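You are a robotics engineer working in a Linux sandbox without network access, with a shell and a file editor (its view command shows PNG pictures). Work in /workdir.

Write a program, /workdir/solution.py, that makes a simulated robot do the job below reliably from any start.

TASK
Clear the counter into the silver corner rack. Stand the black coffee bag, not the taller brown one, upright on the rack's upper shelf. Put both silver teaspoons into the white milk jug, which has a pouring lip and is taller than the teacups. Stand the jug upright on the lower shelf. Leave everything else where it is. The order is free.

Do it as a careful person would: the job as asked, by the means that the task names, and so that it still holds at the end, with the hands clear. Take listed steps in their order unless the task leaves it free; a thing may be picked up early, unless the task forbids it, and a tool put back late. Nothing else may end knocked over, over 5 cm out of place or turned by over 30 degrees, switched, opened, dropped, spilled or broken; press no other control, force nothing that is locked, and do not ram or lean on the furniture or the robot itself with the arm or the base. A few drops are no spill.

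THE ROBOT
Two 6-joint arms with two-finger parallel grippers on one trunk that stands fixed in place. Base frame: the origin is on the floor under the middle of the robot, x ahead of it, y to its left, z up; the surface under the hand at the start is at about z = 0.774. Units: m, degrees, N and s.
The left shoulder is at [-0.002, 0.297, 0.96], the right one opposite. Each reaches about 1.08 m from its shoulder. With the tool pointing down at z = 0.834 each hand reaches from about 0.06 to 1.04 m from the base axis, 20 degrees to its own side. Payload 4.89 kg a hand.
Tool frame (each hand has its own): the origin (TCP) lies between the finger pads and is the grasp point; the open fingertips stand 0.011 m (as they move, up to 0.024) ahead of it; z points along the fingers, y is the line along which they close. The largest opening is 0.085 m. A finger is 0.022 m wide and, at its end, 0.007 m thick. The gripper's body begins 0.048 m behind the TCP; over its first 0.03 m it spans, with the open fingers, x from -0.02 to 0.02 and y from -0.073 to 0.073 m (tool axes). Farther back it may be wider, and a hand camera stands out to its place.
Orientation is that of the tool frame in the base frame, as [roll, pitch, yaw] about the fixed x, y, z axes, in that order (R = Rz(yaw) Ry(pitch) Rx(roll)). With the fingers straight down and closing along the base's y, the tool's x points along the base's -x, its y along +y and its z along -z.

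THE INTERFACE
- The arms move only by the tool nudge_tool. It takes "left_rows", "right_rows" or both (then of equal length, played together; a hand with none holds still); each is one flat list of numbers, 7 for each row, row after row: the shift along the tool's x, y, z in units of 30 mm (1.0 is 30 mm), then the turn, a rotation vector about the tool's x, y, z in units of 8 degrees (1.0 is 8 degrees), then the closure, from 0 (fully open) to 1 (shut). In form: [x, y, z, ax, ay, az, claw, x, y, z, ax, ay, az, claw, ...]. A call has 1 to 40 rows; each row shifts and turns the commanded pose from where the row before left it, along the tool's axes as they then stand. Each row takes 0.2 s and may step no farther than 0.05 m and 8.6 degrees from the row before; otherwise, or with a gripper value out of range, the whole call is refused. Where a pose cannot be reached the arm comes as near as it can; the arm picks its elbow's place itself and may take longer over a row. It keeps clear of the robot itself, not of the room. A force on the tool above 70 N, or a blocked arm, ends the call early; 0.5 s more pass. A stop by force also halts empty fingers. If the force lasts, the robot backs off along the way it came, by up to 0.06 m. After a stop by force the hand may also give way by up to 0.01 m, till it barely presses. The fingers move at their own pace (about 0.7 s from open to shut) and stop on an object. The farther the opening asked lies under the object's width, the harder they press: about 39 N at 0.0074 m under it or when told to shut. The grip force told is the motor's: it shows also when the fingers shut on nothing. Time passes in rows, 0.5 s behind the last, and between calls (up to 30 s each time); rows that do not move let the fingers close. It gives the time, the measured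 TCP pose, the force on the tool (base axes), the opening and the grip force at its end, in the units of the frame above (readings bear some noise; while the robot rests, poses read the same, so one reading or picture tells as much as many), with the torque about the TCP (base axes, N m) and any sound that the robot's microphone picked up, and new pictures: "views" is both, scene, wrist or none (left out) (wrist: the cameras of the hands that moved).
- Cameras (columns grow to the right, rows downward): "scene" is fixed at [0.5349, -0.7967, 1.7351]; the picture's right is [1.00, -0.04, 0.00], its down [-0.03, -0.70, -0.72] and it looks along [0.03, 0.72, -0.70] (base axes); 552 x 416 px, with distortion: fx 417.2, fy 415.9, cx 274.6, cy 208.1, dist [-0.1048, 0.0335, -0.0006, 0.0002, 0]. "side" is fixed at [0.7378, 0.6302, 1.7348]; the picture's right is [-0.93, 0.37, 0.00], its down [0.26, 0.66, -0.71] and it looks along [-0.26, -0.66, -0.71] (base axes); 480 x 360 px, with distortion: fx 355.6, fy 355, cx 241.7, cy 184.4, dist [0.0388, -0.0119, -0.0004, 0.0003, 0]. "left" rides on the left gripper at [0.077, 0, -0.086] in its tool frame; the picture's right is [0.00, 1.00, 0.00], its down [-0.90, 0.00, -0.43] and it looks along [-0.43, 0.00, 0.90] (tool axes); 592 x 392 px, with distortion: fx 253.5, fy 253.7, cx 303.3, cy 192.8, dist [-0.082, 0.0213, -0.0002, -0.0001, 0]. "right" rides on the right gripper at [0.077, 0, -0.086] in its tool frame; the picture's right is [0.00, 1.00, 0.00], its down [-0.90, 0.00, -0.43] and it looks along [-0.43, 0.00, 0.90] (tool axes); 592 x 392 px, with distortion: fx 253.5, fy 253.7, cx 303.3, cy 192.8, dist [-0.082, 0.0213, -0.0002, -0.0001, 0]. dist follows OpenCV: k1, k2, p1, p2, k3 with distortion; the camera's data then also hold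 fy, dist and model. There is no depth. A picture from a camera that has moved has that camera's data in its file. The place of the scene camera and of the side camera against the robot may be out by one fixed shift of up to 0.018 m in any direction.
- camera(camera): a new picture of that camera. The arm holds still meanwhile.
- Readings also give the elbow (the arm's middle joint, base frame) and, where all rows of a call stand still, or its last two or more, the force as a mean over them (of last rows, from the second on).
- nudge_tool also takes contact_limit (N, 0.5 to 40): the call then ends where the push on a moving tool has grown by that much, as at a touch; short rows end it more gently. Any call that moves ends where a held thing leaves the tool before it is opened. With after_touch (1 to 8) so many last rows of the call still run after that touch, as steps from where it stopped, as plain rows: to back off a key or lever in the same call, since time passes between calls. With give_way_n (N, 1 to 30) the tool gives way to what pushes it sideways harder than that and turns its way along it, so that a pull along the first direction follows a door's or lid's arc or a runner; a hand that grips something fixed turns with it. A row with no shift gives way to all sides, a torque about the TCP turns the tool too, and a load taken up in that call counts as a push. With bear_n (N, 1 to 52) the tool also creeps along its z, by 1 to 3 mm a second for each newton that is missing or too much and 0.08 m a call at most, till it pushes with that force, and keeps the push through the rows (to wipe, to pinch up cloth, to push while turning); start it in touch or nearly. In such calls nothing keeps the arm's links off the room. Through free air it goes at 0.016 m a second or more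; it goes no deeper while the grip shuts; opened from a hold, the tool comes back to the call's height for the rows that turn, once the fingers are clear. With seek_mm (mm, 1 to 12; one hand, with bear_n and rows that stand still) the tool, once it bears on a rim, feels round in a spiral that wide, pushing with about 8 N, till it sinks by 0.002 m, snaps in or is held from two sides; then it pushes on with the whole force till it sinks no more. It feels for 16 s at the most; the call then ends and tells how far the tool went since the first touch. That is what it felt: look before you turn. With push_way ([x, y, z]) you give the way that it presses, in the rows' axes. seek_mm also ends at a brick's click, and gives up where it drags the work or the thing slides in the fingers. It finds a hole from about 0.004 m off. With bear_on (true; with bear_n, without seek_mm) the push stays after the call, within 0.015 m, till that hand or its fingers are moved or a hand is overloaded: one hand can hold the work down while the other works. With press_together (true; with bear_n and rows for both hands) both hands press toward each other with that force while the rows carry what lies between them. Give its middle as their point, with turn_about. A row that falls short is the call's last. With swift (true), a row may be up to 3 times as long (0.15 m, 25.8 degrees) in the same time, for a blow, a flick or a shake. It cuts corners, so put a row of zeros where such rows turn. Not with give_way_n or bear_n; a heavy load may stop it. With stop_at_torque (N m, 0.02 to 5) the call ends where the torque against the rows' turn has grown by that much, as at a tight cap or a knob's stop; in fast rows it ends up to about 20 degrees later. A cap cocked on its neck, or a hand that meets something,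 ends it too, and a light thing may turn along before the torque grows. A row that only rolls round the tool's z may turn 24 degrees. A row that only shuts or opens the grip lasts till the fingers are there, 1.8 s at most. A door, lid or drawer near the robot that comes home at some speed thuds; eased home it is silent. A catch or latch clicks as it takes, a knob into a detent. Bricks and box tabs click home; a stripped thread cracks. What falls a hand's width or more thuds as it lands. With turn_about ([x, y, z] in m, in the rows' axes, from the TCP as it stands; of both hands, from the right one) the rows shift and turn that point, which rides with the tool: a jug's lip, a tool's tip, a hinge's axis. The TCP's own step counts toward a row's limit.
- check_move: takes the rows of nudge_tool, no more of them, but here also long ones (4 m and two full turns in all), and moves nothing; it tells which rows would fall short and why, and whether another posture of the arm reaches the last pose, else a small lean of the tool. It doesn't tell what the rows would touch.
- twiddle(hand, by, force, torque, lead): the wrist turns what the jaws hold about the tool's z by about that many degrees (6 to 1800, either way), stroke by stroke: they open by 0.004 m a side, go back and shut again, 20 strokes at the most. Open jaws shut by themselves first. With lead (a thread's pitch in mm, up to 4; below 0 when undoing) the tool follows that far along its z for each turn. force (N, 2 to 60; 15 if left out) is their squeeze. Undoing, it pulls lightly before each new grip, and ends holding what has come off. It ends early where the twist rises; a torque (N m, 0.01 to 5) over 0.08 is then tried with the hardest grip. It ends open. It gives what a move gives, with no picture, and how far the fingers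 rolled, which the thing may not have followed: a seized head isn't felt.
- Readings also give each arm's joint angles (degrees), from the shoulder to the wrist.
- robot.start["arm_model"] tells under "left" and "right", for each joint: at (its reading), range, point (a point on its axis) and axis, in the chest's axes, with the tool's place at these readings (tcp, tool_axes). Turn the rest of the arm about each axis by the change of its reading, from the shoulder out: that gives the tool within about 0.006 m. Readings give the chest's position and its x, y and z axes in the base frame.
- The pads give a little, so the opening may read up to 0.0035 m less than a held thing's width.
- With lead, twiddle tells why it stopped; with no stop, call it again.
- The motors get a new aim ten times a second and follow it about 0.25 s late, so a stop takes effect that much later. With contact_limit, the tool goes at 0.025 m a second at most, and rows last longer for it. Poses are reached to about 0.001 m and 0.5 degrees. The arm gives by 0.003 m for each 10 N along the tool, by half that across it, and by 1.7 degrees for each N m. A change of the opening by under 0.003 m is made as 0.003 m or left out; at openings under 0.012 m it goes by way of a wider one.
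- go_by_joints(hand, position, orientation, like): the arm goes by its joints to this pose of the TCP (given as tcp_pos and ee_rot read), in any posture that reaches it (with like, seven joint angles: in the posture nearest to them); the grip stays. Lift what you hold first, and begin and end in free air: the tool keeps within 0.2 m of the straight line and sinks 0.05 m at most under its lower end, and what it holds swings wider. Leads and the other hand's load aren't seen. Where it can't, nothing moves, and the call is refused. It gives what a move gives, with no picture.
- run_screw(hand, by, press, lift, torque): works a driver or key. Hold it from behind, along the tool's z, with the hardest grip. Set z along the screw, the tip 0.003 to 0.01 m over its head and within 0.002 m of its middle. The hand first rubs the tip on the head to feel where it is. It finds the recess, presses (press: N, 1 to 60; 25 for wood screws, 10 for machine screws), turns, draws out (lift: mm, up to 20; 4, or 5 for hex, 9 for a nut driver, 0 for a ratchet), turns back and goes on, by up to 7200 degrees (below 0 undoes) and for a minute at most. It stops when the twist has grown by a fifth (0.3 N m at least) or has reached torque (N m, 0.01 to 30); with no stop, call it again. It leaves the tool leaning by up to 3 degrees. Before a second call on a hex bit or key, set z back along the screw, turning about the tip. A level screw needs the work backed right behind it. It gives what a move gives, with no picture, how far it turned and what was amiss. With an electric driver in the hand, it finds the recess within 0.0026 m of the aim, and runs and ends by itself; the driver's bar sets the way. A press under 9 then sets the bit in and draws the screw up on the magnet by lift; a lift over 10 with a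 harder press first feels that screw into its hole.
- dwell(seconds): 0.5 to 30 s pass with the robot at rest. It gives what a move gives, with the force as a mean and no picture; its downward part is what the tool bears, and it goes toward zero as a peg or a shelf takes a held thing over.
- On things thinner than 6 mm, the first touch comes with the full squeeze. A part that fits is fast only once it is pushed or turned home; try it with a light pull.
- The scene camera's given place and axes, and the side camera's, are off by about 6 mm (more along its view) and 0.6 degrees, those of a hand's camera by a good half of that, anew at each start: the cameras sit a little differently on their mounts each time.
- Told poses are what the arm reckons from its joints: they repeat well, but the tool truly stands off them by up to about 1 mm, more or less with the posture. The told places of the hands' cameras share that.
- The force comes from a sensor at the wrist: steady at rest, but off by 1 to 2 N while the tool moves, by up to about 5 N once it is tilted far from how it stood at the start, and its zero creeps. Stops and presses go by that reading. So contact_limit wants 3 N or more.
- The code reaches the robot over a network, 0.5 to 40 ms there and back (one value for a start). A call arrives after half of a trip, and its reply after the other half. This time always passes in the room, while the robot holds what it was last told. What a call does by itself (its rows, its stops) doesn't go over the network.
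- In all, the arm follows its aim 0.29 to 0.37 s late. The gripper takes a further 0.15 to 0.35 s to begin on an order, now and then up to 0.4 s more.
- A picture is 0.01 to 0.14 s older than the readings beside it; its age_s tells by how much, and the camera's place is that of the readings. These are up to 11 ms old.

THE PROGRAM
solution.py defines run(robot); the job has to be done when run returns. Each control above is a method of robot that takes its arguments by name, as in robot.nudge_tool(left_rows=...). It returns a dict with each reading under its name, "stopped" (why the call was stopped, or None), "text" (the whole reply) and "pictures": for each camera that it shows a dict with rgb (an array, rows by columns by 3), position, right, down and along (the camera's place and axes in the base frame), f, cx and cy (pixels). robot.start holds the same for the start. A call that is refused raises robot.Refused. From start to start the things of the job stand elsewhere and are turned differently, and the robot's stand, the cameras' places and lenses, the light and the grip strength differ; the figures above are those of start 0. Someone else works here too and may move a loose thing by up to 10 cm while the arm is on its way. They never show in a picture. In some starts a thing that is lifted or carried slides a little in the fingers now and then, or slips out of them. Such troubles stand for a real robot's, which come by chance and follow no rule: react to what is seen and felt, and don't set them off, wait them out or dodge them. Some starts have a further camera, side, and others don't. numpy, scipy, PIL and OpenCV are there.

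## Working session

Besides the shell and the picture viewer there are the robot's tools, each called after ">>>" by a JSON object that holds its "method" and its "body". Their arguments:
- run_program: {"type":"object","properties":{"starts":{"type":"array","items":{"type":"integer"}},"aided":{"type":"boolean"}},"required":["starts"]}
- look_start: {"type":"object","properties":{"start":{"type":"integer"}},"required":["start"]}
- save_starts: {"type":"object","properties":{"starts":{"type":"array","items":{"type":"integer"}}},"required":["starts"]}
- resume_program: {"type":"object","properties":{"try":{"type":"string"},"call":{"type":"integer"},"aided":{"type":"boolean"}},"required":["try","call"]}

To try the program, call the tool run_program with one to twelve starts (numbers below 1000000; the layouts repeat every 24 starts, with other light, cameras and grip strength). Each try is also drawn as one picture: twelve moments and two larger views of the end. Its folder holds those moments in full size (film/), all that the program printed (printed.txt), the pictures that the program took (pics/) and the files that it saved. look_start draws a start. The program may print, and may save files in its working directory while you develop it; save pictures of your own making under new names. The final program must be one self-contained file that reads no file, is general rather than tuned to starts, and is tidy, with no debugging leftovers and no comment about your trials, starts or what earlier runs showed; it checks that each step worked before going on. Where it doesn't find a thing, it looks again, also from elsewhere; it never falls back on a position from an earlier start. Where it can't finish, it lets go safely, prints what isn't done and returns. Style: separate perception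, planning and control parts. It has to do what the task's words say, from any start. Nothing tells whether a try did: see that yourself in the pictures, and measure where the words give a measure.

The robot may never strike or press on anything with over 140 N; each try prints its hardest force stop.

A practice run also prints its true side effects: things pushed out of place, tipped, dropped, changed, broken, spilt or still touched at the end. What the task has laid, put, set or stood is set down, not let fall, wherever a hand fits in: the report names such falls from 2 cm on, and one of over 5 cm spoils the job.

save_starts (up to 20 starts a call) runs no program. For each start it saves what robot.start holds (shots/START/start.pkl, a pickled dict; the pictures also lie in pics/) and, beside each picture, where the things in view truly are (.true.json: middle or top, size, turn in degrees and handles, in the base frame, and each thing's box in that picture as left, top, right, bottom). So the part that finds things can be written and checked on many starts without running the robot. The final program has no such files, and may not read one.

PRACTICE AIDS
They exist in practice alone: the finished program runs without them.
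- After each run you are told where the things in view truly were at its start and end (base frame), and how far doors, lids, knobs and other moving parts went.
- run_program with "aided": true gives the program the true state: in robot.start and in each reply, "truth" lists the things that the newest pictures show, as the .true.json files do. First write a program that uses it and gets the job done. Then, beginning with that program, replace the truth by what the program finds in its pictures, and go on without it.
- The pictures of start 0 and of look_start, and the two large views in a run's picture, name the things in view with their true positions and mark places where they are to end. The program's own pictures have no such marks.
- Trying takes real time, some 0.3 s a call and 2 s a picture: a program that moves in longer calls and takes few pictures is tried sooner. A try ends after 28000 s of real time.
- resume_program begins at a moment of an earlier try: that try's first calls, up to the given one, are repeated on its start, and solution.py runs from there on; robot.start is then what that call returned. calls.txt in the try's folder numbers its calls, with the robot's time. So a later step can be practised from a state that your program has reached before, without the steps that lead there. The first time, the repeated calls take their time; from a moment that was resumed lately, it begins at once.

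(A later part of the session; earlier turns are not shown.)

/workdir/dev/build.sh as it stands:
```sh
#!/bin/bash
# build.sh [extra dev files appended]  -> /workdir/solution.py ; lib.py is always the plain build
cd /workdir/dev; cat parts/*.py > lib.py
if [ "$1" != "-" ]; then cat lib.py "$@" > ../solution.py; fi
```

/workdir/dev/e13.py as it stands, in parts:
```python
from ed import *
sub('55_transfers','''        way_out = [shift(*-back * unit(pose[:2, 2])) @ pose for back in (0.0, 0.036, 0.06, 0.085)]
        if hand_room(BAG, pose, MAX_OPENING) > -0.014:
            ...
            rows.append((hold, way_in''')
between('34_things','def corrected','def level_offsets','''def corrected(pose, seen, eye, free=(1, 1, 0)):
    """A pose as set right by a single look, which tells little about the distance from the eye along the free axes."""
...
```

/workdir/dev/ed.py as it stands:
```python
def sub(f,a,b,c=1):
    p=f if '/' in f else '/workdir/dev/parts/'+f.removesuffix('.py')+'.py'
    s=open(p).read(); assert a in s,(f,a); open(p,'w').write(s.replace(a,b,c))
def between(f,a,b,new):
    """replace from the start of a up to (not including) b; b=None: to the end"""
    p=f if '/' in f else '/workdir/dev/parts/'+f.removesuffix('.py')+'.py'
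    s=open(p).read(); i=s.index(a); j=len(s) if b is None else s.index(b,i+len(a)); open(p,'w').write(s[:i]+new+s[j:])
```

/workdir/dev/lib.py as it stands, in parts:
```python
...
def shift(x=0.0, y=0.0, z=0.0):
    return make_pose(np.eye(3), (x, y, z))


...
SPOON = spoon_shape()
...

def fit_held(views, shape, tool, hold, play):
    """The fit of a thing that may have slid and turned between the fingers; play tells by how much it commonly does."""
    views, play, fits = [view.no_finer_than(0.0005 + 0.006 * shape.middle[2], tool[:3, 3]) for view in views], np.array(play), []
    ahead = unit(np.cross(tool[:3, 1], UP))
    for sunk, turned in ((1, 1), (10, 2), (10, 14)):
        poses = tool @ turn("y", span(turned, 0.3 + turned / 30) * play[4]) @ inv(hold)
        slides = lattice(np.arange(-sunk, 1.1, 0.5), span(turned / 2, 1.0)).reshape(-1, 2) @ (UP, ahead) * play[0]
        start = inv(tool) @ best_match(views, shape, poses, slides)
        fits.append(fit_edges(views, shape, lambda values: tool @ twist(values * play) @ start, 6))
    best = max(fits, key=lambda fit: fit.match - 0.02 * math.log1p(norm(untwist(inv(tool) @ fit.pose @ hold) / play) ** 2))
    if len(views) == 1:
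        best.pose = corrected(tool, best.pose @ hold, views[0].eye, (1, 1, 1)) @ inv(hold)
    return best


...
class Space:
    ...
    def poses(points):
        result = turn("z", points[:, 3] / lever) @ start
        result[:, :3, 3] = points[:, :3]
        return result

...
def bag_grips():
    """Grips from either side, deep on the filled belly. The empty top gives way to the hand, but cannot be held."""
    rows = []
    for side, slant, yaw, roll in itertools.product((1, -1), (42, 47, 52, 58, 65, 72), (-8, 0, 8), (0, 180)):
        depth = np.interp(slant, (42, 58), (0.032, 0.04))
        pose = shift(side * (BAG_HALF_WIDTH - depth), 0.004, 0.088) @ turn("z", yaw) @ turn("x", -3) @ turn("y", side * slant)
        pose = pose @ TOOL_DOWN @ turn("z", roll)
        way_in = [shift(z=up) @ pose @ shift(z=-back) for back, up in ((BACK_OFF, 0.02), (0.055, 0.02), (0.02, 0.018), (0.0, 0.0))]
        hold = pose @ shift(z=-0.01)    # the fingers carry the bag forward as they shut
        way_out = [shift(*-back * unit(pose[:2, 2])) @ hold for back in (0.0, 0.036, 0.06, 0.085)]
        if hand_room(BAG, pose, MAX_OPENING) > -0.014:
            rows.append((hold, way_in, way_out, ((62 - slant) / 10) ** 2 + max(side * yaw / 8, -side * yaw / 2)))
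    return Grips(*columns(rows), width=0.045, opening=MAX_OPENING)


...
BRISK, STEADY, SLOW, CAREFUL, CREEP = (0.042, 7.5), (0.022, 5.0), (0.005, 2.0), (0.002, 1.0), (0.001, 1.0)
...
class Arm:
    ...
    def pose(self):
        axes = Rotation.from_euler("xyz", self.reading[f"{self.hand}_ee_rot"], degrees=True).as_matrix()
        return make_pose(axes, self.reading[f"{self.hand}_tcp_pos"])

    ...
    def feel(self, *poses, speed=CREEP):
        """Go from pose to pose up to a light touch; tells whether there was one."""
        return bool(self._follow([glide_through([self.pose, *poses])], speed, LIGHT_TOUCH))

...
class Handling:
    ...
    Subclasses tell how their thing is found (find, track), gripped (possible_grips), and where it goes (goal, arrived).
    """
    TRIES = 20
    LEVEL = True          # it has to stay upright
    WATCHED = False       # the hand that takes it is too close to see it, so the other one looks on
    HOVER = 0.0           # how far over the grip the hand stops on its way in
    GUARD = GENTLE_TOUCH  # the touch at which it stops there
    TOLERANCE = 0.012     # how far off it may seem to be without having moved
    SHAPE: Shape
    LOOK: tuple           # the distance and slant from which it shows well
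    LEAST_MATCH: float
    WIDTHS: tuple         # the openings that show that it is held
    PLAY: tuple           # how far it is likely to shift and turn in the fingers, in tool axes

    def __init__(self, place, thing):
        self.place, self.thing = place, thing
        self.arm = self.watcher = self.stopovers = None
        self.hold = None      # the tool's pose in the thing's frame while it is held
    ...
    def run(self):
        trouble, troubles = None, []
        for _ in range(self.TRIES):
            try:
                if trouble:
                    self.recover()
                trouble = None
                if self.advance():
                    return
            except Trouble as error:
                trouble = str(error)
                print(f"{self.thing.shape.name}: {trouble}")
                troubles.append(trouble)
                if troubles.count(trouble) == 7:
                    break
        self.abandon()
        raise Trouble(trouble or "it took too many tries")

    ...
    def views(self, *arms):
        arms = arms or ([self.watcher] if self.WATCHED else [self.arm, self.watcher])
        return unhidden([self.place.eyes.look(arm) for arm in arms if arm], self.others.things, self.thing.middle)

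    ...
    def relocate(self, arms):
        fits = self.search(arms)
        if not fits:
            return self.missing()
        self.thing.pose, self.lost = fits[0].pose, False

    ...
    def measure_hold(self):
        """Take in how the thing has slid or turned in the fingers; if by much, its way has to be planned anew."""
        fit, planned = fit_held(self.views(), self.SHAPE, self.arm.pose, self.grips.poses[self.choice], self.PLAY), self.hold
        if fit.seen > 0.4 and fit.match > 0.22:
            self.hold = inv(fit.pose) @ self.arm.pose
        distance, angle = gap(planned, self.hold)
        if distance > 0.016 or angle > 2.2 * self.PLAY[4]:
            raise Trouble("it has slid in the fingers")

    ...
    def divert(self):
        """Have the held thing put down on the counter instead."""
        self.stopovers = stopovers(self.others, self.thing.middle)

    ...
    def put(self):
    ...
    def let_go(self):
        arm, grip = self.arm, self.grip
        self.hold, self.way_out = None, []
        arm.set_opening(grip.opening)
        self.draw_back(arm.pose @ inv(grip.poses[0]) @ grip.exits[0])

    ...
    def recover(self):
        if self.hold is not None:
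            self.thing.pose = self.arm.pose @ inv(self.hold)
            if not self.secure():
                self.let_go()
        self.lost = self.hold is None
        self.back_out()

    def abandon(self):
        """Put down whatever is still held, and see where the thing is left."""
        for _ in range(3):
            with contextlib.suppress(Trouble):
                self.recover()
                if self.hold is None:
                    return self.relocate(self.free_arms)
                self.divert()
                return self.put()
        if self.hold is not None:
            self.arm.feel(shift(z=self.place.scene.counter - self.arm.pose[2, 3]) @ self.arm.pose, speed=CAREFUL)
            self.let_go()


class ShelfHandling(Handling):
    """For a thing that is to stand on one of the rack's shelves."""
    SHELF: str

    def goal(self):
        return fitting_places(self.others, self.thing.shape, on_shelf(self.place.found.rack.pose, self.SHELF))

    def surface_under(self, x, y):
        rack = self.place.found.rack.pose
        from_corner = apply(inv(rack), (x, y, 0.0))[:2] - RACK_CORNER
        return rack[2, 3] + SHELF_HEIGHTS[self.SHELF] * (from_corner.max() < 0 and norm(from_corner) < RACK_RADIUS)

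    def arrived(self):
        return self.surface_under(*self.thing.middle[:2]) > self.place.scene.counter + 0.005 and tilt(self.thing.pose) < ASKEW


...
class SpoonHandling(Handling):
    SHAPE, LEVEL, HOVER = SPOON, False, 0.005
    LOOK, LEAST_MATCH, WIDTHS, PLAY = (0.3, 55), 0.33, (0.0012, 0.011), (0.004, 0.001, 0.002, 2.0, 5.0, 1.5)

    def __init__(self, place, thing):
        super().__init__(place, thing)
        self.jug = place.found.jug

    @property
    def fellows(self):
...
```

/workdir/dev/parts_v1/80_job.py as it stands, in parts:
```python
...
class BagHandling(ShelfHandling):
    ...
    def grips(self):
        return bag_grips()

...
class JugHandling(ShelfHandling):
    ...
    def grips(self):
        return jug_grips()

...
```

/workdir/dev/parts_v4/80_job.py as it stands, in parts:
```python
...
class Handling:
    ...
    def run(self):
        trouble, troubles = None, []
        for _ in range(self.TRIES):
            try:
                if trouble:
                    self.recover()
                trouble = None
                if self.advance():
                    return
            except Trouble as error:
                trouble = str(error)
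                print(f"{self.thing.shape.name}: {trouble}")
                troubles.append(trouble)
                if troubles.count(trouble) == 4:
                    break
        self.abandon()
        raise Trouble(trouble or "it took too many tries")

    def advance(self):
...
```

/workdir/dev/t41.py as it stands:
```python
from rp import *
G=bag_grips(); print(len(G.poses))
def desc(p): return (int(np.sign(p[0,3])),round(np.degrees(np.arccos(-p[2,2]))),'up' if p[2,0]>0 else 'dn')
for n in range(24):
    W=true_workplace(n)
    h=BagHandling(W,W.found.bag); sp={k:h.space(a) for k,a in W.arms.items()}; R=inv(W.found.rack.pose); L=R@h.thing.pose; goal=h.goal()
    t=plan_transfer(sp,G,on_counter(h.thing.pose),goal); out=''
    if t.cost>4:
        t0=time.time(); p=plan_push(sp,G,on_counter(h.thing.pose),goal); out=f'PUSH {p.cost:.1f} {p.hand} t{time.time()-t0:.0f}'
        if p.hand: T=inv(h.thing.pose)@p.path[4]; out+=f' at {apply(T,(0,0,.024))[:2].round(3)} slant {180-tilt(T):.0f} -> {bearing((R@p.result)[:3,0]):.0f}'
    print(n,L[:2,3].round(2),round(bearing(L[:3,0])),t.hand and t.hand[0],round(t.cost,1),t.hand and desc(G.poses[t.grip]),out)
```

```bash
cd /workdir/dev; export OMP_NUM_THREADS=1; python t41.py > /tmp/t41_old.txt; cat > e14.py <<'E'
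from ed import *
sub('55_transfers','0.004, 0.088) @','0.004, 0.098) @')
sub('55_transfers','width=0.045','width=0.042')
sub('34_things','def fit_held(views, shape, tool, hold, play):\n    """The fit of a thing that may have slid and turned between the fingers; play tells by how much it commonly does."""',
'def fit_held(views, shape, tool, hold, play, searches):\n    """The fit of a thing that may have slid and turned between the fingers.\n\n    Play tells by how much it commonly does; each search covers so many times that, as it sinks and as it turns.\n    """')
sub('34_things','in ((1, 1), (10, 2), (10, 14)):','in searches:')
sub('80_job','''        fit, planned = fit_held(self.views(), self.SHAPE, self.arm.pose, self.grips.poses[self.choice], self.PLAY), self.hold
''','''        planned = self.hold
        fit = fit_held(self.views(), self.SHAPE, self.arm.pose, self.grips.poses[self.choice], self.PLAY, self.SEARCHES)
''')
sub('80_job','''    SHAPE: Shape
''','''    SEARCHES = (1, 1), (10, 2), (10, 14)
    SHAPE: Shape
''')
sub('80_job','SHAPE, LEVEL, HOVER = SPOON, False, 0.005','SHAPE, LEVEL, HOVER, SEARCHES = SPOON, False, 0.005, ((1, 1), (3, 4))')
sub('80_job','''                if trouble:
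                    self.recover()
''','''                if troubles.count(trouble) == 4:
                    self.abandon()
                elif trouble:
                    self.recover()
''')
between('80_job','''        for _ in range(3):
            with contextlib.suppress(Trouble):
                self.recover()''','''

class ShelfHandling''','''        for _ in range(3):
            with contextlib.suppress(Trouble):
                self.recover()
                if self.hold is not None:
                    self.divert()
                    self.put()
        with contextlib.suppress(Trouble):
            self.lost = True
            if self.hold is not None:
                self.arm.feel(shift(z=self.place.scene.counter - self.arm.pose[2, 3]) @ self.arm.pose, speed=CAREFUL)
                self.let_go()
            self.relocate(self.free_arms)
''')
E
python e14.py; ./build.sh -; python t41.py > /tmp/t41_new.txt; paste -d'\n' /tmp/t41_old.txt /tmp/t41_new.txt
```

```text
63
67
0 [-0.05 -0.32] 27 r 1.0 (-1, 58, 'up') 
0 [-0.05 -0.32] 27 r 0.9 (-1, 58, 'up') 
1 [ 0.09 -0.29] -90 None inf None PUSH 3.9 right t11 at [ 0.066 -0.034] slant 55 -> -160
1 [ 0.09 -0.29] -90 None inf None PUSH 3.8 right t13 at [ 0.066 -0.034] slant 55 -> -160
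2 [-0.04 -0.45] -78 r 8.1 (-1, 47, 'up') PUSH 1.9 right t10 at [-0.066  0.025] slant 40 -> -98
2 [-0.04 -0.45] -78 r 7.8 (-1, 47, 'up') PUSH 1.8 right t11 at [-0.066  0.025] slant 40 -> -98
3 [-0.05 -0.27] 135 r 2.2 (1, 52, 'up') 
3 [-0.05 -0.27] 135 r 2.1 (1, 52, 'up') 
4 [ 0.01 -0.26] -176 r 1.5 (1, 58, 'dn') 
4 [ 0.01 -0.26] -176 r 0.9 (1, 58, 'dn') 
5 [-0.05 -0.29] -59 r 7.1 (-1, 47, 'up') PUSH 1.3 right t10 at [ 0.066 -0.034] slant 40 -> -129
5 [-0.05 -0.29] -59 r 7.0 (-1, 47, 'up') PUSH 1.1 right t11 at [ 0.066 -0.034] slant 40 -> -129
6 [-0.04 -0.33] 3 r 1.5 (-1, 58, 'dn') 
6 [-0.04 -0.33] 3 r 1.0 (-1, 58, 'dn') 
7 [-0.02 -0.25] 165 r 1.2 (1, 58, 'dn') 
7 [-0.02 -0.25] 165 r 1.0 (1, 58, 'dn') 
8 [ 0.04 -0.25] 134 r 7.4 (1, 47, 'up') PUSH 1.5 right t6 at [0.066 0.025] slant 40 -> 174
8 [ 0.04 -0.25] 134 r 13.2 (1, 47, 'up') PUSH 1.4 right t7 at [0.066 0.025] slant 40 -> 174
9 [-0.02 -0.3 ] 95 None inf None PUSH 1.2 right t12 at [-0.066  0.025] slant 40 -> 45
9 [-0.02 -0.3 ] 95 r 16.7 (-1, 42, 'up') PUSH 1.1 right t15 at [-0.066  0.025] slant 40 -> 45
10 [-0.01 -0.27] 21 r 1.1 (-1, 58, 'dn') 
10 [-0.01 -0.27] 21 r 0.9 (-1, 58, 'dn') 
11 [ 0.06 -0.25] 56 r 3.8 (-1, 58, 'up') 
11 [ 0.06 -0.25] 56 r 3.2 (-1, 58, 'up') 
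12 [ 0.01 -0.25] 53 r 1.2 (-1, 58, 'dn') 
12 [ 0.01 -0.25] 53 r 1.2 (-1, 58, 'dn') 
13 [ 0.07 -0.25] 60 r 7.3 (-1, 47, 'up') PUSH 2.0 right t11 at [-0.066  0.025] slant 40 -> 40
13 [ 0.07 -0.25] 60 r 6.2 (-1, 47, 'up') PUSH 1.9 right t13 at [-0.066  0.025] slant 40 -> 30
14 [-0.03 -0.24] -175 r 1.1 (1, 58, 'dn') 
14 [-0.03 -0.24] -175 r 1.0 (1, 58, 'dn') 
15 [-0.04 -0.29] 168 r 1.2 (1, 58, 'dn') 
15 [-0.04 -0.29] 168 r 1.0 (1, 58, 'dn') 
16 [ 0.06 -0.25] 37 r 1.3 (-1, 58, 'up') 
16 [ 0.06 -0.25] 37 r 1.2 (-1, 58, 'up') 
17 [-0.03 -0.29] 168 r 1.1 (1, 58, 'dn') 
17 [-0.03 -0.29] 168 r 1.0 (1, 58, 'dn') 
18 [ 0.04 -0.28] 14 r 1.3 (-1, 58, 'dn') 
18 [ 0.04 -0.28] 14 r 1.1 (-1, 58, 'dn') 
19 [ 0.05 -0.23] -2 r 1.5 (-1, 58, 'dn') 
19 [ 0.05 -0.23] -2 r 1.1 (-1, 58, 'dn') 
20 [ 0.03 -0.3 ] 165 r 1.5 (1, 58, 'dn') 
20 [ 0.03 -0.3 ] 165 r 1.4 (1, 58, 'dn') 
21 [-0.03 -0.35] -93 None inf None PUSH 1.3 right t11 at [ 0.066 -0.026] slant 40 -> -163
21 [-0.03 -0.35] -93 r 18.5 (1, 52, 'dn') PUSH 1.2 right t13 at [ 0.066 -0.026] slant 40 -> -163
22 [ 0.06 -0.31] 22 r 3.9 (-1, 58, 'dn') 
22 [ 0.06 -0.31] 22 r 3.2 (-1, 58, 'dn') 
23 [-0.04 -0.3 ] -101 r 2.8 (1, 58, 'up') 
23 [-0.04 -0.3 ] -101 r 2.4 (1, 58, 'up') 
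```

```bash
cd /workdir; dev/build.sh tracing.py; python dev/lint.py; tail -5 solution.py
```

```text
unused local surface_under x
unused local surface_under y
unused import sys
undefined []
longest 241 2573
["_LOG=[]; _T=open('trace.txt','w',buffering=1); _S=dict(truth=None,time=0,t0=time.time(),stack=[])", "    c=[t for t in _S['truth'] or [] if t['name']==shape.name.replace('black ','') and t.get('size',[0]*3)[2]<.25]", "                _S['truth']=(_S['truth'] or [] if _S.get('last')=='camera' else [])+(r.get('truth') or [])", "    _LOG.append(dict(tag='/'.join(_S['stack']),what=_S.get('what'),cam=arm.hand,pic=r.picture,truth=_S['truth'],arms={h:(a.pose,a.joints,a.opening) for h,a in eyes.arms.items()},", "        pickle.dump(_LOG,open('log.pkl','wb'))"]
    try: _run(_Robot(robot)); _say('end')
    except Exception: print(traceback.format_exc()); _say(traceback.format_exc())
    finally:
        for e in _LOG: e['pic']=dict(e['pic'],rgb=cv2.imencode('.png',np.asarray(e['pic']['rgb']))[1])
        pickle.dump(_LOG,open('log.pkl','wb'))
```

>>> {"method": "run_program", "body": {"starts": [169,188,176,170,177,189,173,181,191,179], "aided": true}}

```text
start 169: the program ran to its end; ended at 651 s after 267 calls; force stops 0; side effects: none; picture: runs/046_start169/film.png
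truly, at the start (base frame, m): coffee bag middle [0.941, -0.308, 0.895], turned -92.0 degrees; corner rack upper shelf top [0.86, -0.014, 1.042], turned -92.0 degrees; teaspoon middle [0.357, 0.114, 0.786], turned -117.0 degrees; milk jug middle [0.589, 0.114, 0.829], turned -49.0 degrees; teaspoon middle [0.475, 0.428, 0.786], turned 65.0 degrees; corner rack lower shelf top [0.86, -0.014, 0.792], turned -92.0 degrees
truly, at the end (base frame, m): coffee bag middle [0.87, -0.03, 1.156]; teaspoon middle [0.808, -0.038, 0.865], turned 42.0 degrees; milk jug middle [0.831, -0.043, 0.842], turned -48.0 degrees; teaspoon middle [0.815, -0.04, 0.864], turned 56.0 degrees; corner rack lower shelf top [0.86, -0.014, 0.792], turned -92.0 degrees
truly, parts that move: kitchen scale tare button slides from 0 (shut) to 2 (open) mm: -0 at the start, -0 to -0 on the way, -0 at the end
Done: the black coffee bag on the upper shelf.
Done: the first teaspoon in the jug.
teaspoon: it is not where it was expected
teaspoon: stopped in row 16 (left hand): the held thing left the tool; the commanded pose is now the measured one
teaspoon: stopped in row 12 (left hand): the held thing left the tool; the commanded pose is now the measured one
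teaspoon: stopped in row 8 (right hand): the held thing left the tool; the commanded pose is now the measured one
Done: the second teaspoon in the jug.
Done: the jug on the lower shelf.

start 188: the program ran to its end; ended at 383 s after 164 calls; force stops 0; side effects: none; picture: runs/046_start188/film.png
truly, at the start (base frame, m): coffee bag middle [0.874, -0.432, 0.89], turned 159.0 degrees; corner rack upper shelf top [0.871, -0.129, 1.038], turned -96.0 degrees; teaspoon middle [0.461, 0.005, 0.782], turned 19.0 degrees; milk jug middle [0.549, -0.109, 0.824], turned -19.0 degrees; teaspoon middle [0.319, 0.351, 0.782], turned -124.0 degrees; corner rack lower shelf top [0.871, -0.129, 0.788], turned -96.0 degrees
truly, at the end (base frame, m): coffee bag middle [0.88, -0.143, 1.152]; corner rack upper shelf top [0.871, -0.129, 1.038], turned -96.0 degrees; teaspoon middle [0.832, -0.159, 0.862], turned 97.0 degrees; milk jug middle [0.846, -0.131, 0.838], turned 40.0 degrees; teaspoon middle [0.501, -0.248, 0.782], turned -129.0 degrees; corner rack lower shelf top [0.871, -0.129, 0.788], turned -96.0 degrees
truly, parts that move: kitchen scale tare button slides from 0 (shut) to 2 (open) mm: -0 at the start, -0 to -0 on the way, -0 at the end
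Done: the black coffee bag on the upper shelf.
Done: the first teaspoon in the jug.
teaspoon: it does not go in
Done: the second teaspoon in the jug.
Done: the jug on the lower shelf.

start 176: the program ran to its end; ended at 1626 s after 745 calls; force stops 0; side effects: none; picture: runs/046_start176/film.png
truly, at the start (base frame, m): coffee bag middle [1.014, -0.28, 0.879], turned 140.0 degrees; corner rack upper shelf top [0.949, -0.033, 1.027], turned -84.0 degrees; teaspoon middle [0.434, -0.216, 0.77], turned -9.0 degrees; milk jug middle [0.645, 0.027, 0.813], turned 81.0 degrees; teaspoon middle [0.392, 0.414, 0.77], turned 8.0 degrees; corner rack lower shelf top [0.949, -0.033, 0.777], turned -84.0 degrees
truly, at the end (base frame, m): coffee bag middle [0.964, -0.047, 1.141]; corner rack upper shelf top [0.949, -0.033, 1.027], turned -84.0 degrees; teaspoon middle [0.915, -0.09, 0.85], turned 134.0 degrees; milk jug middle [0.919, -0.056, 0.827], turned 81.0 degrees; teaspoon middle [0.914, -0.053, 0.853], turned -66.0 degrees; corner rack lower shelf top [0.949, -0.033, 0.777], turned -84.0 degrees
truly, parts that move: kitchen scale tare button slides from 0 (shut) to 2 (open) mm: -0 at the start, -0 to -0 on the way, -0 at the end
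Done: the black coffee bag on the upper shelf.
teaspoon: stopped in row 14 (left hand): the held thing left the tool; the commanded pose is now the measured one
teaspoon: stopped in row 40 (left hand): the held thing left the tool; the commanded pose is now the measured one
teaspoon: neither hand can get at it
teaspoon: it is nowhere to be seen
teaspoon: it is nowhere to be seen
teaspoon: neither hand can get at it
teaspoon: neither hand can get at it
teaspoon: it is nowhere to be seen
teaspoon: neither hand can get at it
teaspoon: neither hand can get at it
teaspoon: it is nowhere to be seen
teaspoon: neither hand can get at it
teaspoon: it is nowhere to be seen
teaspoon: it is nowhere to be seen
teaspoon: neither hand can get at it
Not done: the first teaspoon in the jug (neither hand can get at it).
teaspoon: stopped in row 14 (left hand): the held thing left the tool; the commanded pose is now the measured one
teaspoon: it has slid in the fingers
teaspoon: stopped in row 11 (right hand): the held thing left the tool; the commanded pose is now the measured one
Done: the second teaspoon in the jug.
milk jug: it has slid in the fingers
milk jug: there is no way to its place
Done: the jug on the lower shelf.

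start 170: the program ran to its end; ended at 571 s after 233 calls; force stops 0; side effects: none; picture: runs/046_start170/film.png
truly, at the start (base frame, m): coffee bag middle [0.864, -0.322, 0.895], turned -80.0 degrees; corner rack upper shelf top [0.918, 0.123, 1.042], turned -92.0 degrees; teaspoon middle [0.339, 0.056, 0.786], turned 150.0 degrees; milk jug middle [0.6, 0.27, 0.829], turned -159.0 degrees; teaspoon middle [0.334, 0.278, 0.786], turned 100.0 degrees; corner rack lower shelf top [0.918, 0.123, 0.792], turned -92.0 degrees
truly, at the end (base frame, m): coffee bag middle [0.927, 0.107, 1.156]; corner rack upper shelf top [0.918, 0.123, 1.042], turned -92.0 degrees; teaspoon middle [0.876, 0.076, 0.864], turned 70.0 degrees; milk jug middle [0.887, 0.105, 0.842], turned 68.0 degrees; teaspoon middle [0.872, 0.068, 0.867], turned 71.0 degrees; corner rack lower shelf top [0.918, 0.123, 0.792], turned -92.0 degrees
truly, parts that move: kitchen scale tare button slides from 0 (shut) to 2 (open) mm: -0 at the start, -0 to -0 on the way, -0 at the end; crockery cupboard door turns from 0 (shut) to 90 (open) degrees: 0 at the start, 0 to 0 on the way, 0 at the end
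Done: the black coffee bag on the upper shelf.
Done: the first teaspoon in the jug.
teaspoon: it is not where it was expected
Done: the second teaspoon in the jug.
Done: the jug on the lower shelf.

start 177: the program ran to its end; ended at 506 s after 219 calls; force stops 0; side effects: none; picture: runs/046_start177/film.png
truly, at the start (base frame, m): coffee bag middle [0.804, -0.339, 0.888], turned 93.0 degrees; corner rack upper shelf top [0.833, -0.039, 1.036], turned -92.0 degrees; teaspoon middle [0.254, -0.25, 0.779], turned -149.0 degrees; milk jug middle [0.495, -0.035, 0.822], turned 169.0 degrees; teaspoon middle [0.288, 0.085, 0.779], turned -92.0 degrees; corner rack lower shelf top [0.833, -0.039, 0.786], turned -92.0 degrees
truly, at the end (base frame, m): coffee bag middle [0.817, -0.032, 1.15]; corner rack upper shelf top [0.833, -0.039, 1.036], turned -92.0 degrees; teaspoon middle [0.791, -0.094, 0.859], turned 109.0 degrees; milk jug middle [0.794, -0.056, 0.836], turned 89.0 degrees; teaspoon middle [0.81, -0.076, 0.86], turned 179.0 degrees; corner rack lower shelf top [0.833, -0.039, 0.786], turned -92.0 degrees
Done: the black coffee bag on the upper shelf.
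teaspoon: the fingers did not get it by its edges
Done: the first teaspoon in the jug.
Done: the second teaspoon in the jug.
Done: the jug on the lower shelf.

start 189: the program ran to its end; ended at 600 s after 248 calls; force stops 0; side effects: none; picture: runs/046_start189/film.png
truly, at the start (base frame, m): coffee bag middle [0.872, -0.233, 0.892], turned -87.0 degrees; corner rack upper shelf top [0.867, 0.116, 1.039], turned -84.0 degrees; teaspoon middle [0.397, 0.009, 0.783], turned 175.0 degrees; milk jug middle [0.559, 0.085, 0.826], turned 133.0 degrees; teaspoon middle [0.348, 0.457, 0.783], turned 50.0 degrees; corner rack lower shelf top [0.867, 0.116, 0.789], turned -84.0 degrees
truly, at the end (base frame, m): coffee bag middle [0.878, 0.107, 1.153]; corner rack upper shelf top [0.867, 0.116, 1.039], turned -84.0 degrees; teaspoon middle [0.828, 0.064, 0.858], turned 90.0 degrees; milk jug middle [0.837, 0.093, 0.839], turned 80.0 degrees; teaspoon middle [0.851, 0.07, 0.865], turned 168.0 degrees; corner rack lower shelf top [0.867, 0.116, 0.789], turned -84.0 degrees
truly, parts that move: kitchen scale tare button slides from 0 (shut) to 2 (open) mm: -0 at the start, -0 to -0 on the way, -0 at the end
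Done: the black coffee bag on the upper shelf.
teaspoon: stopped in row 6 (left hand): the held thing left the tool; the commanded pose is now the measured one
teaspoon: stopped in row 8 (right hand): the held thing left the tool; the commanded pose is now the measured one
Done: the first teaspoon in the jug.
Done: the second teaspoon in the jug.
Done: the jug on the lower shelf.

start 173: the program ran to its end; ended at 487 s after 198 calls; force stops 0; side effects: none; picture: runs/046_start173/film.png
truly, at the start (base frame, m): coffee bag middle [0.819, -0.393, 0.898], turned -64.0 degrees; corner rack upper shelf top [0.899, -0.107, 1.046], turned -95.0 degrees; teaspoon middle [0.37, -0.098, 0.789], turned 60.0 degrees; milk jug middle [0.517, -0.043, 0.832], turned -159.0 degrees; teaspoon middle [0.488, 0.248, 0.789], turned 178.0 degrees; corner rack lower shelf top [0.899, -0.107, 0.796], turned -95.0 degrees
truly, at the end (base frame, m): coffee bag middle [0.91, -0.119, 1.16]; corner rack upper shelf top [0.899, -0.107, 1.046], turned -95.0 degrees; teaspoon middle [0.844, -0.132, 0.871], turned 39.0 degrees; milk jug middle [0.874, -0.132, 0.846], turned -32.0 degrees; teaspoon middle [0.845, -0.125, 0.869], turned 25.0 degrees; corner rack lower shelf top [0.899, -0.107, 0.796], turned -95.0 degrees
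truly, parts that move: kitchen scale tare button slides from 0 (shut) to 2 (open) mm: -0 at the start, -0 to -0 on the way, -0 at the end
Done: the black coffee bag on the upper shelf.
Done: the first teaspoon in the jug.
Done: the second teaspoon in the jug.
Done: the jug on the lower shelf.

start 181: the program ran to its end; ended at 1244 s after 542 calls; force stops 0; side effects: coffee bag black tipped; picture: runs/046_start181/film.png
truly, at the start (base frame, m): coffee bag middle [0.949, -0.295, 0.891], turned 59.0 degrees; corner rack upper shelf top [0.885, -0.047, 1.038], turned -91.0 degrees; teaspoon middle [0.311, -0.098, 0.782], turned 10.0 degrees; milk jug middle [0.569, 0.033, 0.825], turned 92.0 degrees; teaspoon middle [0.435, 0.402, 0.782], turned 131.0 degrees; corner rack lower shelf top [0.885, -0.047, 0.788], turned -91.0 degrees
truly, at the end (base frame, m): coffee bag middle [0.402, -0.069, 0.803]; corner rack upper shelf top [0.878, -0.053, 1.038], turned -95.0 degrees; teaspoon middle [0.837, -0.1, 0.859], turned 73.0 degrees; milk jug middle [0.845, -0.07, 0.838], turned 70.0 degrees; teaspoon middle [0.833, -0.104, 0.86], turned 67.0 degrees; corner rack lower shelf top [0.878, -0.053, 0.788], turned -95.0 degrees
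truly, parts that move: kitchen scale tare button slides from 0 (shut) to 2 (open) mm: -0 at the start, -0 to -0 on the way, -0 at the end
black coffee bag: it has slid in the fingers
black coffee bag: there is no way to its place
black coffee bag: nothing bears it there
black coffee bag: it has slid in the fingers
black coffee bag: stopped in row 9 (right hand): the held thing left the tool; the commanded pose is now the measured one
black coffee bag: stopped in row 5 (right hand): the held thing left the tool; the commanded pose is now the measured one
black coffee bag: it is not where it was expected
black coffee bag: neither hand can get at it
black coffee bag: it is not where it was expected
black coffee bag: it is not where it was expected
black coffee bag: it is not where it was expected
black coffee bag: it is not where it was expected
black coffee bag: it is not where it was expected
black coffee bag: it is not where it was expected
Not done: the black coffee bag on the upper shelf (it is not where it was expected).
Done: the first teaspoon in the jug.
Done: the second teaspoon in the jug.
Done: the jug on the lower shelf.

start 191: the program ran to its end; ended at 424 s after 178 calls; force stops 0; side effects: none; picture: runs/046_start191/film.png
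truly, at the start (base frame, m): coffee bag middle [0.828, -0.394, 0.884], turned -104.0 degrees; corner rack upper shelf top [0.882, -0.092, 1.031], turned -93.0 degrees; teaspoon middle [0.417, 0.012, 0.775], turned -61.0 degrees; milk jug middle [0.597, -0.044, 0.818], turned 177.0 degrees; teaspoon middle [0.503, 0.192, 0.775], turned 77.0 degrees; corner rack lower shelf top [0.882, -0.092, 0.781], turned -93.0 degrees
truly, at the end (base frame, m): coffee bag middle [0.892, -0.102, 1.145]; corner rack upper shelf top [0.882, -0.092, 1.031], turned -93.0 degrees; teaspoon middle [0.859, -0.117, 0.856], turned -144.0 degrees; milk jug middle [0.843, -0.109, 0.831], turned 92.0 degrees; teaspoon middle [0.844, -0.146, 0.854], turned 136.0 degrees; corner rack lower shelf top [0.882, -0.092, 0.781], turned -93.0 degrees
truly, parts that move: kitchen scale tare button slides from 0 (shut) to 2 (open) mm: -0 at the start, -0 to -0 on the way, -0 at the end
Done: the black coffee bag on the upper shelf.
Done: the first teaspoon in the jug.
teaspoon: stopped in row 6 (right hand): the held thing left the tool; the commanded pose is now the measured one
Done: the second teaspoon in the jug.
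Done: the jug on the lower shelf.

start 179: the program ran to its end; ended at 456 s after 197 calls; force stops 0; side effects: none; picture: runs/046_start179/film.png
truly, at the start (base frame, m): coffee bag middle [0.936, -0.311, 0.89], turned 54.0 degrees; corner rack upper shelf top [0.889, -0.056, 1.038], turned -92.0 degrees; teaspoon middle [0.366, -0.136, 0.781], turned -170.0 degrees; milk jug middle [0.631, 0.041, 0.824], turned -21.0 degrees; teaspoon middle [0.466, 0.332, 0.781], turned 149.0 degrees; corner rack lower shelf top [0.889, -0.056, 0.788], turned -92.0 degrees
truly, at the end (base frame, m): coffee bag middle [0.868, -0.053, 1.152]; corner rack upper shelf top [0.889, -0.056, 1.038], turned -92.0 degrees; teaspoon middle [0.861, -0.084, 0.86], turned -141.0 degrees; milk jug middle [0.869, -0.087, 0.838], turned 13.0 degrees; teaspoon middle [0.867, -0.087, 0.862], turned -158.0 degrees; corner rack lower shelf top [0.889, -0.056, 0.788], turned -92.0 degrees
truly, parts that move: kitchen scale tare button slides from 0 (shut) to 2 (open) mm: -0 at the start, -0 to -0 on the way, -0 at the end
Done: the black coffee bag on the upper shelf.
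teaspoon: it is not where it was expected
Done: the first teaspoon in the jug.
Done: the second teaspoon in the jug.
Done: the jug on the lower shelf.
```

```bash
cd /workdir; cat dev/tr.sh; sed -n '/== teaspoon/,$p' runs/046_start188/trace.txt | tail -n +12 | cut -c1-170 | sed 's/  */ /g'
```

```text
#!/bin/bash
# tr.sh run start... : compact trace (section filter in $S: regex of the '==' line)
r=$(printf %03d $1); shift
for s in "$@"; do echo "--- $s"; awk -v S="${S:-.}" '/ == /{p=($0~S)} p' /workdir/runs/${r}_start$s/trace.txt | sed -E 's/^([0-9]+)s\/[0-9]+ +/\1 /; s/true-seen //; s/open //; s/stopped in row //; s/\((left|right) hand\): //; s/the force on the tool changed by as much as was asked; the ?c?/touch/; s/; the commanded pose is now the( measured o?)?//; s/array//; s/  +/ /g; s/\. / /g; s/\.\]/]/; s/\[ /[/g; s/ tilt (0|None)\/0//; s/track_//' | uniq | awk '/weigh/{printf "w%s@%s ", $3,substr($5,3); next} {print}' | grep -Ev "${X:-^$}" | cut -c1-${W:-300}; done
185s/433 stop stopped in row 18 (left hand): the force on the tool changed by as much as was asked; the [-3.0, -0.8, 0.4] 0.0076
185s/434 #28 track_jug 0.63/0.8 moved 1 true-seen [ 0. -1. -0.] yaw 2 tilt 0/0
185s/434 down dz 2.6 open 0.0076
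192s/440 #30 handle 0.54/2.0 true-seen [-7. 2. 4.] yaw -1 tilt 76/113
192s/440 == teaspoon
192s/440 plan left 5.0 [ 0.57 -0. -0.82]
192s/441 delivery (array([ 0.535, -0.102, 0.85 ]), 70, 4)
203s/449 #31 track_spoon 0.83/1.0 moved 1 true-seen [-1. -1. 1.] yaw 0 tilt 0/0
205s/451 #32 track_spoon 0.77/1.0 moved 0 true-seen [-1. -1. 1.] yaw 0 tilt 0/0
207s/453 #33 track_spoon 0.68/0.8 moved 0 true-seen [-1. -1. 1.] yaw -2 tilt 0/0
209s/456 #34 track_spoon 0.62/0.9 moved 3 true-seen [-2. 2. 1.] yaw -3 tilt 0/0
212s/457 stop stopped in row 9 (left hand): the force on the tool changed by as much as was asked; the c [-0.9, -0.6, 1.2] 0.0176
214s/460 delivery (array([ 0.535, -0.102, 0.85 ]), 70, 4)
230s/477 #35 track_jug 0.58/1.0 moved 1 true-seen [ 1. -1. -1.] yaw 3 tilt 0/0
230s/479 #37 held 0.50/0.8 [-3. 0. -3. -0. 4. 0.] true-seen [ 0. -0. -1.] yaw -4 tilt 86/82
244s/492 stop stopped in row 16 (left hand): the force on the tool changed by as much as was asked; the [-3.6, -1.1, -0.9] 0.0076
245s/493 stop stopped in row 3 (left hand): the force on the tool changed by as much as was asked; the c [-3.5, -0.9, -0.7] 0.0076
245s/493 TROUBLE it does not go in in set_down
250s/500 delivery (array([ 0.531, -0.099, 0.85 ]), 40, 2)
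253s/505 #38 track_jug 0.64/1.0 moved 2 true-seen [ 1. -1. -1.] yaw 3 tilt 0/0
253s/506 #40 held 0.45/0.9 [-3. -0. -3. -0. 3. 0.] true-seen [ 0. -1. -1.] yaw 1 tilt 89/86
270s/528 stop stopped in row 35 (left hand): the force on the tool changed by as much as was asked; the [-3.2, -0.2, -0.7] 0.0076
270s/529 #41 track_jug 0.64/0.8 moved 3 true-seen [ 1. -2. 0.] yaw 3 tilt 0/0
270s/529 down dz 6.8 open 0.0076
276s/537 #43 handle 0.65/2.0 true-seen [-5. 3. 3.] yaw -4 tilt 72/118
292s/554 find_rack 3 (array([ 0.87 , -0.128, 0.773]), -96.1)
292s/554 == milk jug
304s/572 #49 find_jugs ['0.52/3.0 [ 0.531 -0.102 0.774] -20']
304s/575 plan left 8.1 [ 0.61 -0.61 -0.5 ]
304s/576 delivery (array([ 0.832, -0.143, 0.787]), 39, 3)
320s/591 #50 track_jug 0.43/1.0 moved 4 true-seen [ 4. -4. -0.] yaw 2 tilt 0/0
322s/593 #51 track_jug 0.40/1.0 moved 1 true-seen [ 1. -1. -0.] yaw 0 tilt 0/0
324s/595 #52 track_jug 0.45/1.0 moved 1 true-seen [ 1. -1. -1.] yaw 1 tilt 0/0
326s/598 #53 track_jug 0.53/0.7 moved 8 true-seen [-4. 4. -1.] yaw -1 tilt 0/0
329s/601 delivery (array([ 0.832, -0.143, 0.787]), 39, 3)
345s/630 #55 held 0.51/1.2 [ 1. -0. 2. -0. -1. -0.] true-seen [ 1. -0. -1.] yaw 1 tilt 0/1
362s/658 stop stopped in row 14 (left hand): the force on the tool changed by as much as was asked; the [-3.6, -2.0, -0.9] 0.0692
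362s/658 down dz 0.8 open 0.0692
368s/665 #57 track_jug 0.41/1.8 moved 2 true-seen [ 1. -1. 1.] yaw 1 tilt 0/0
383s/680 end
```

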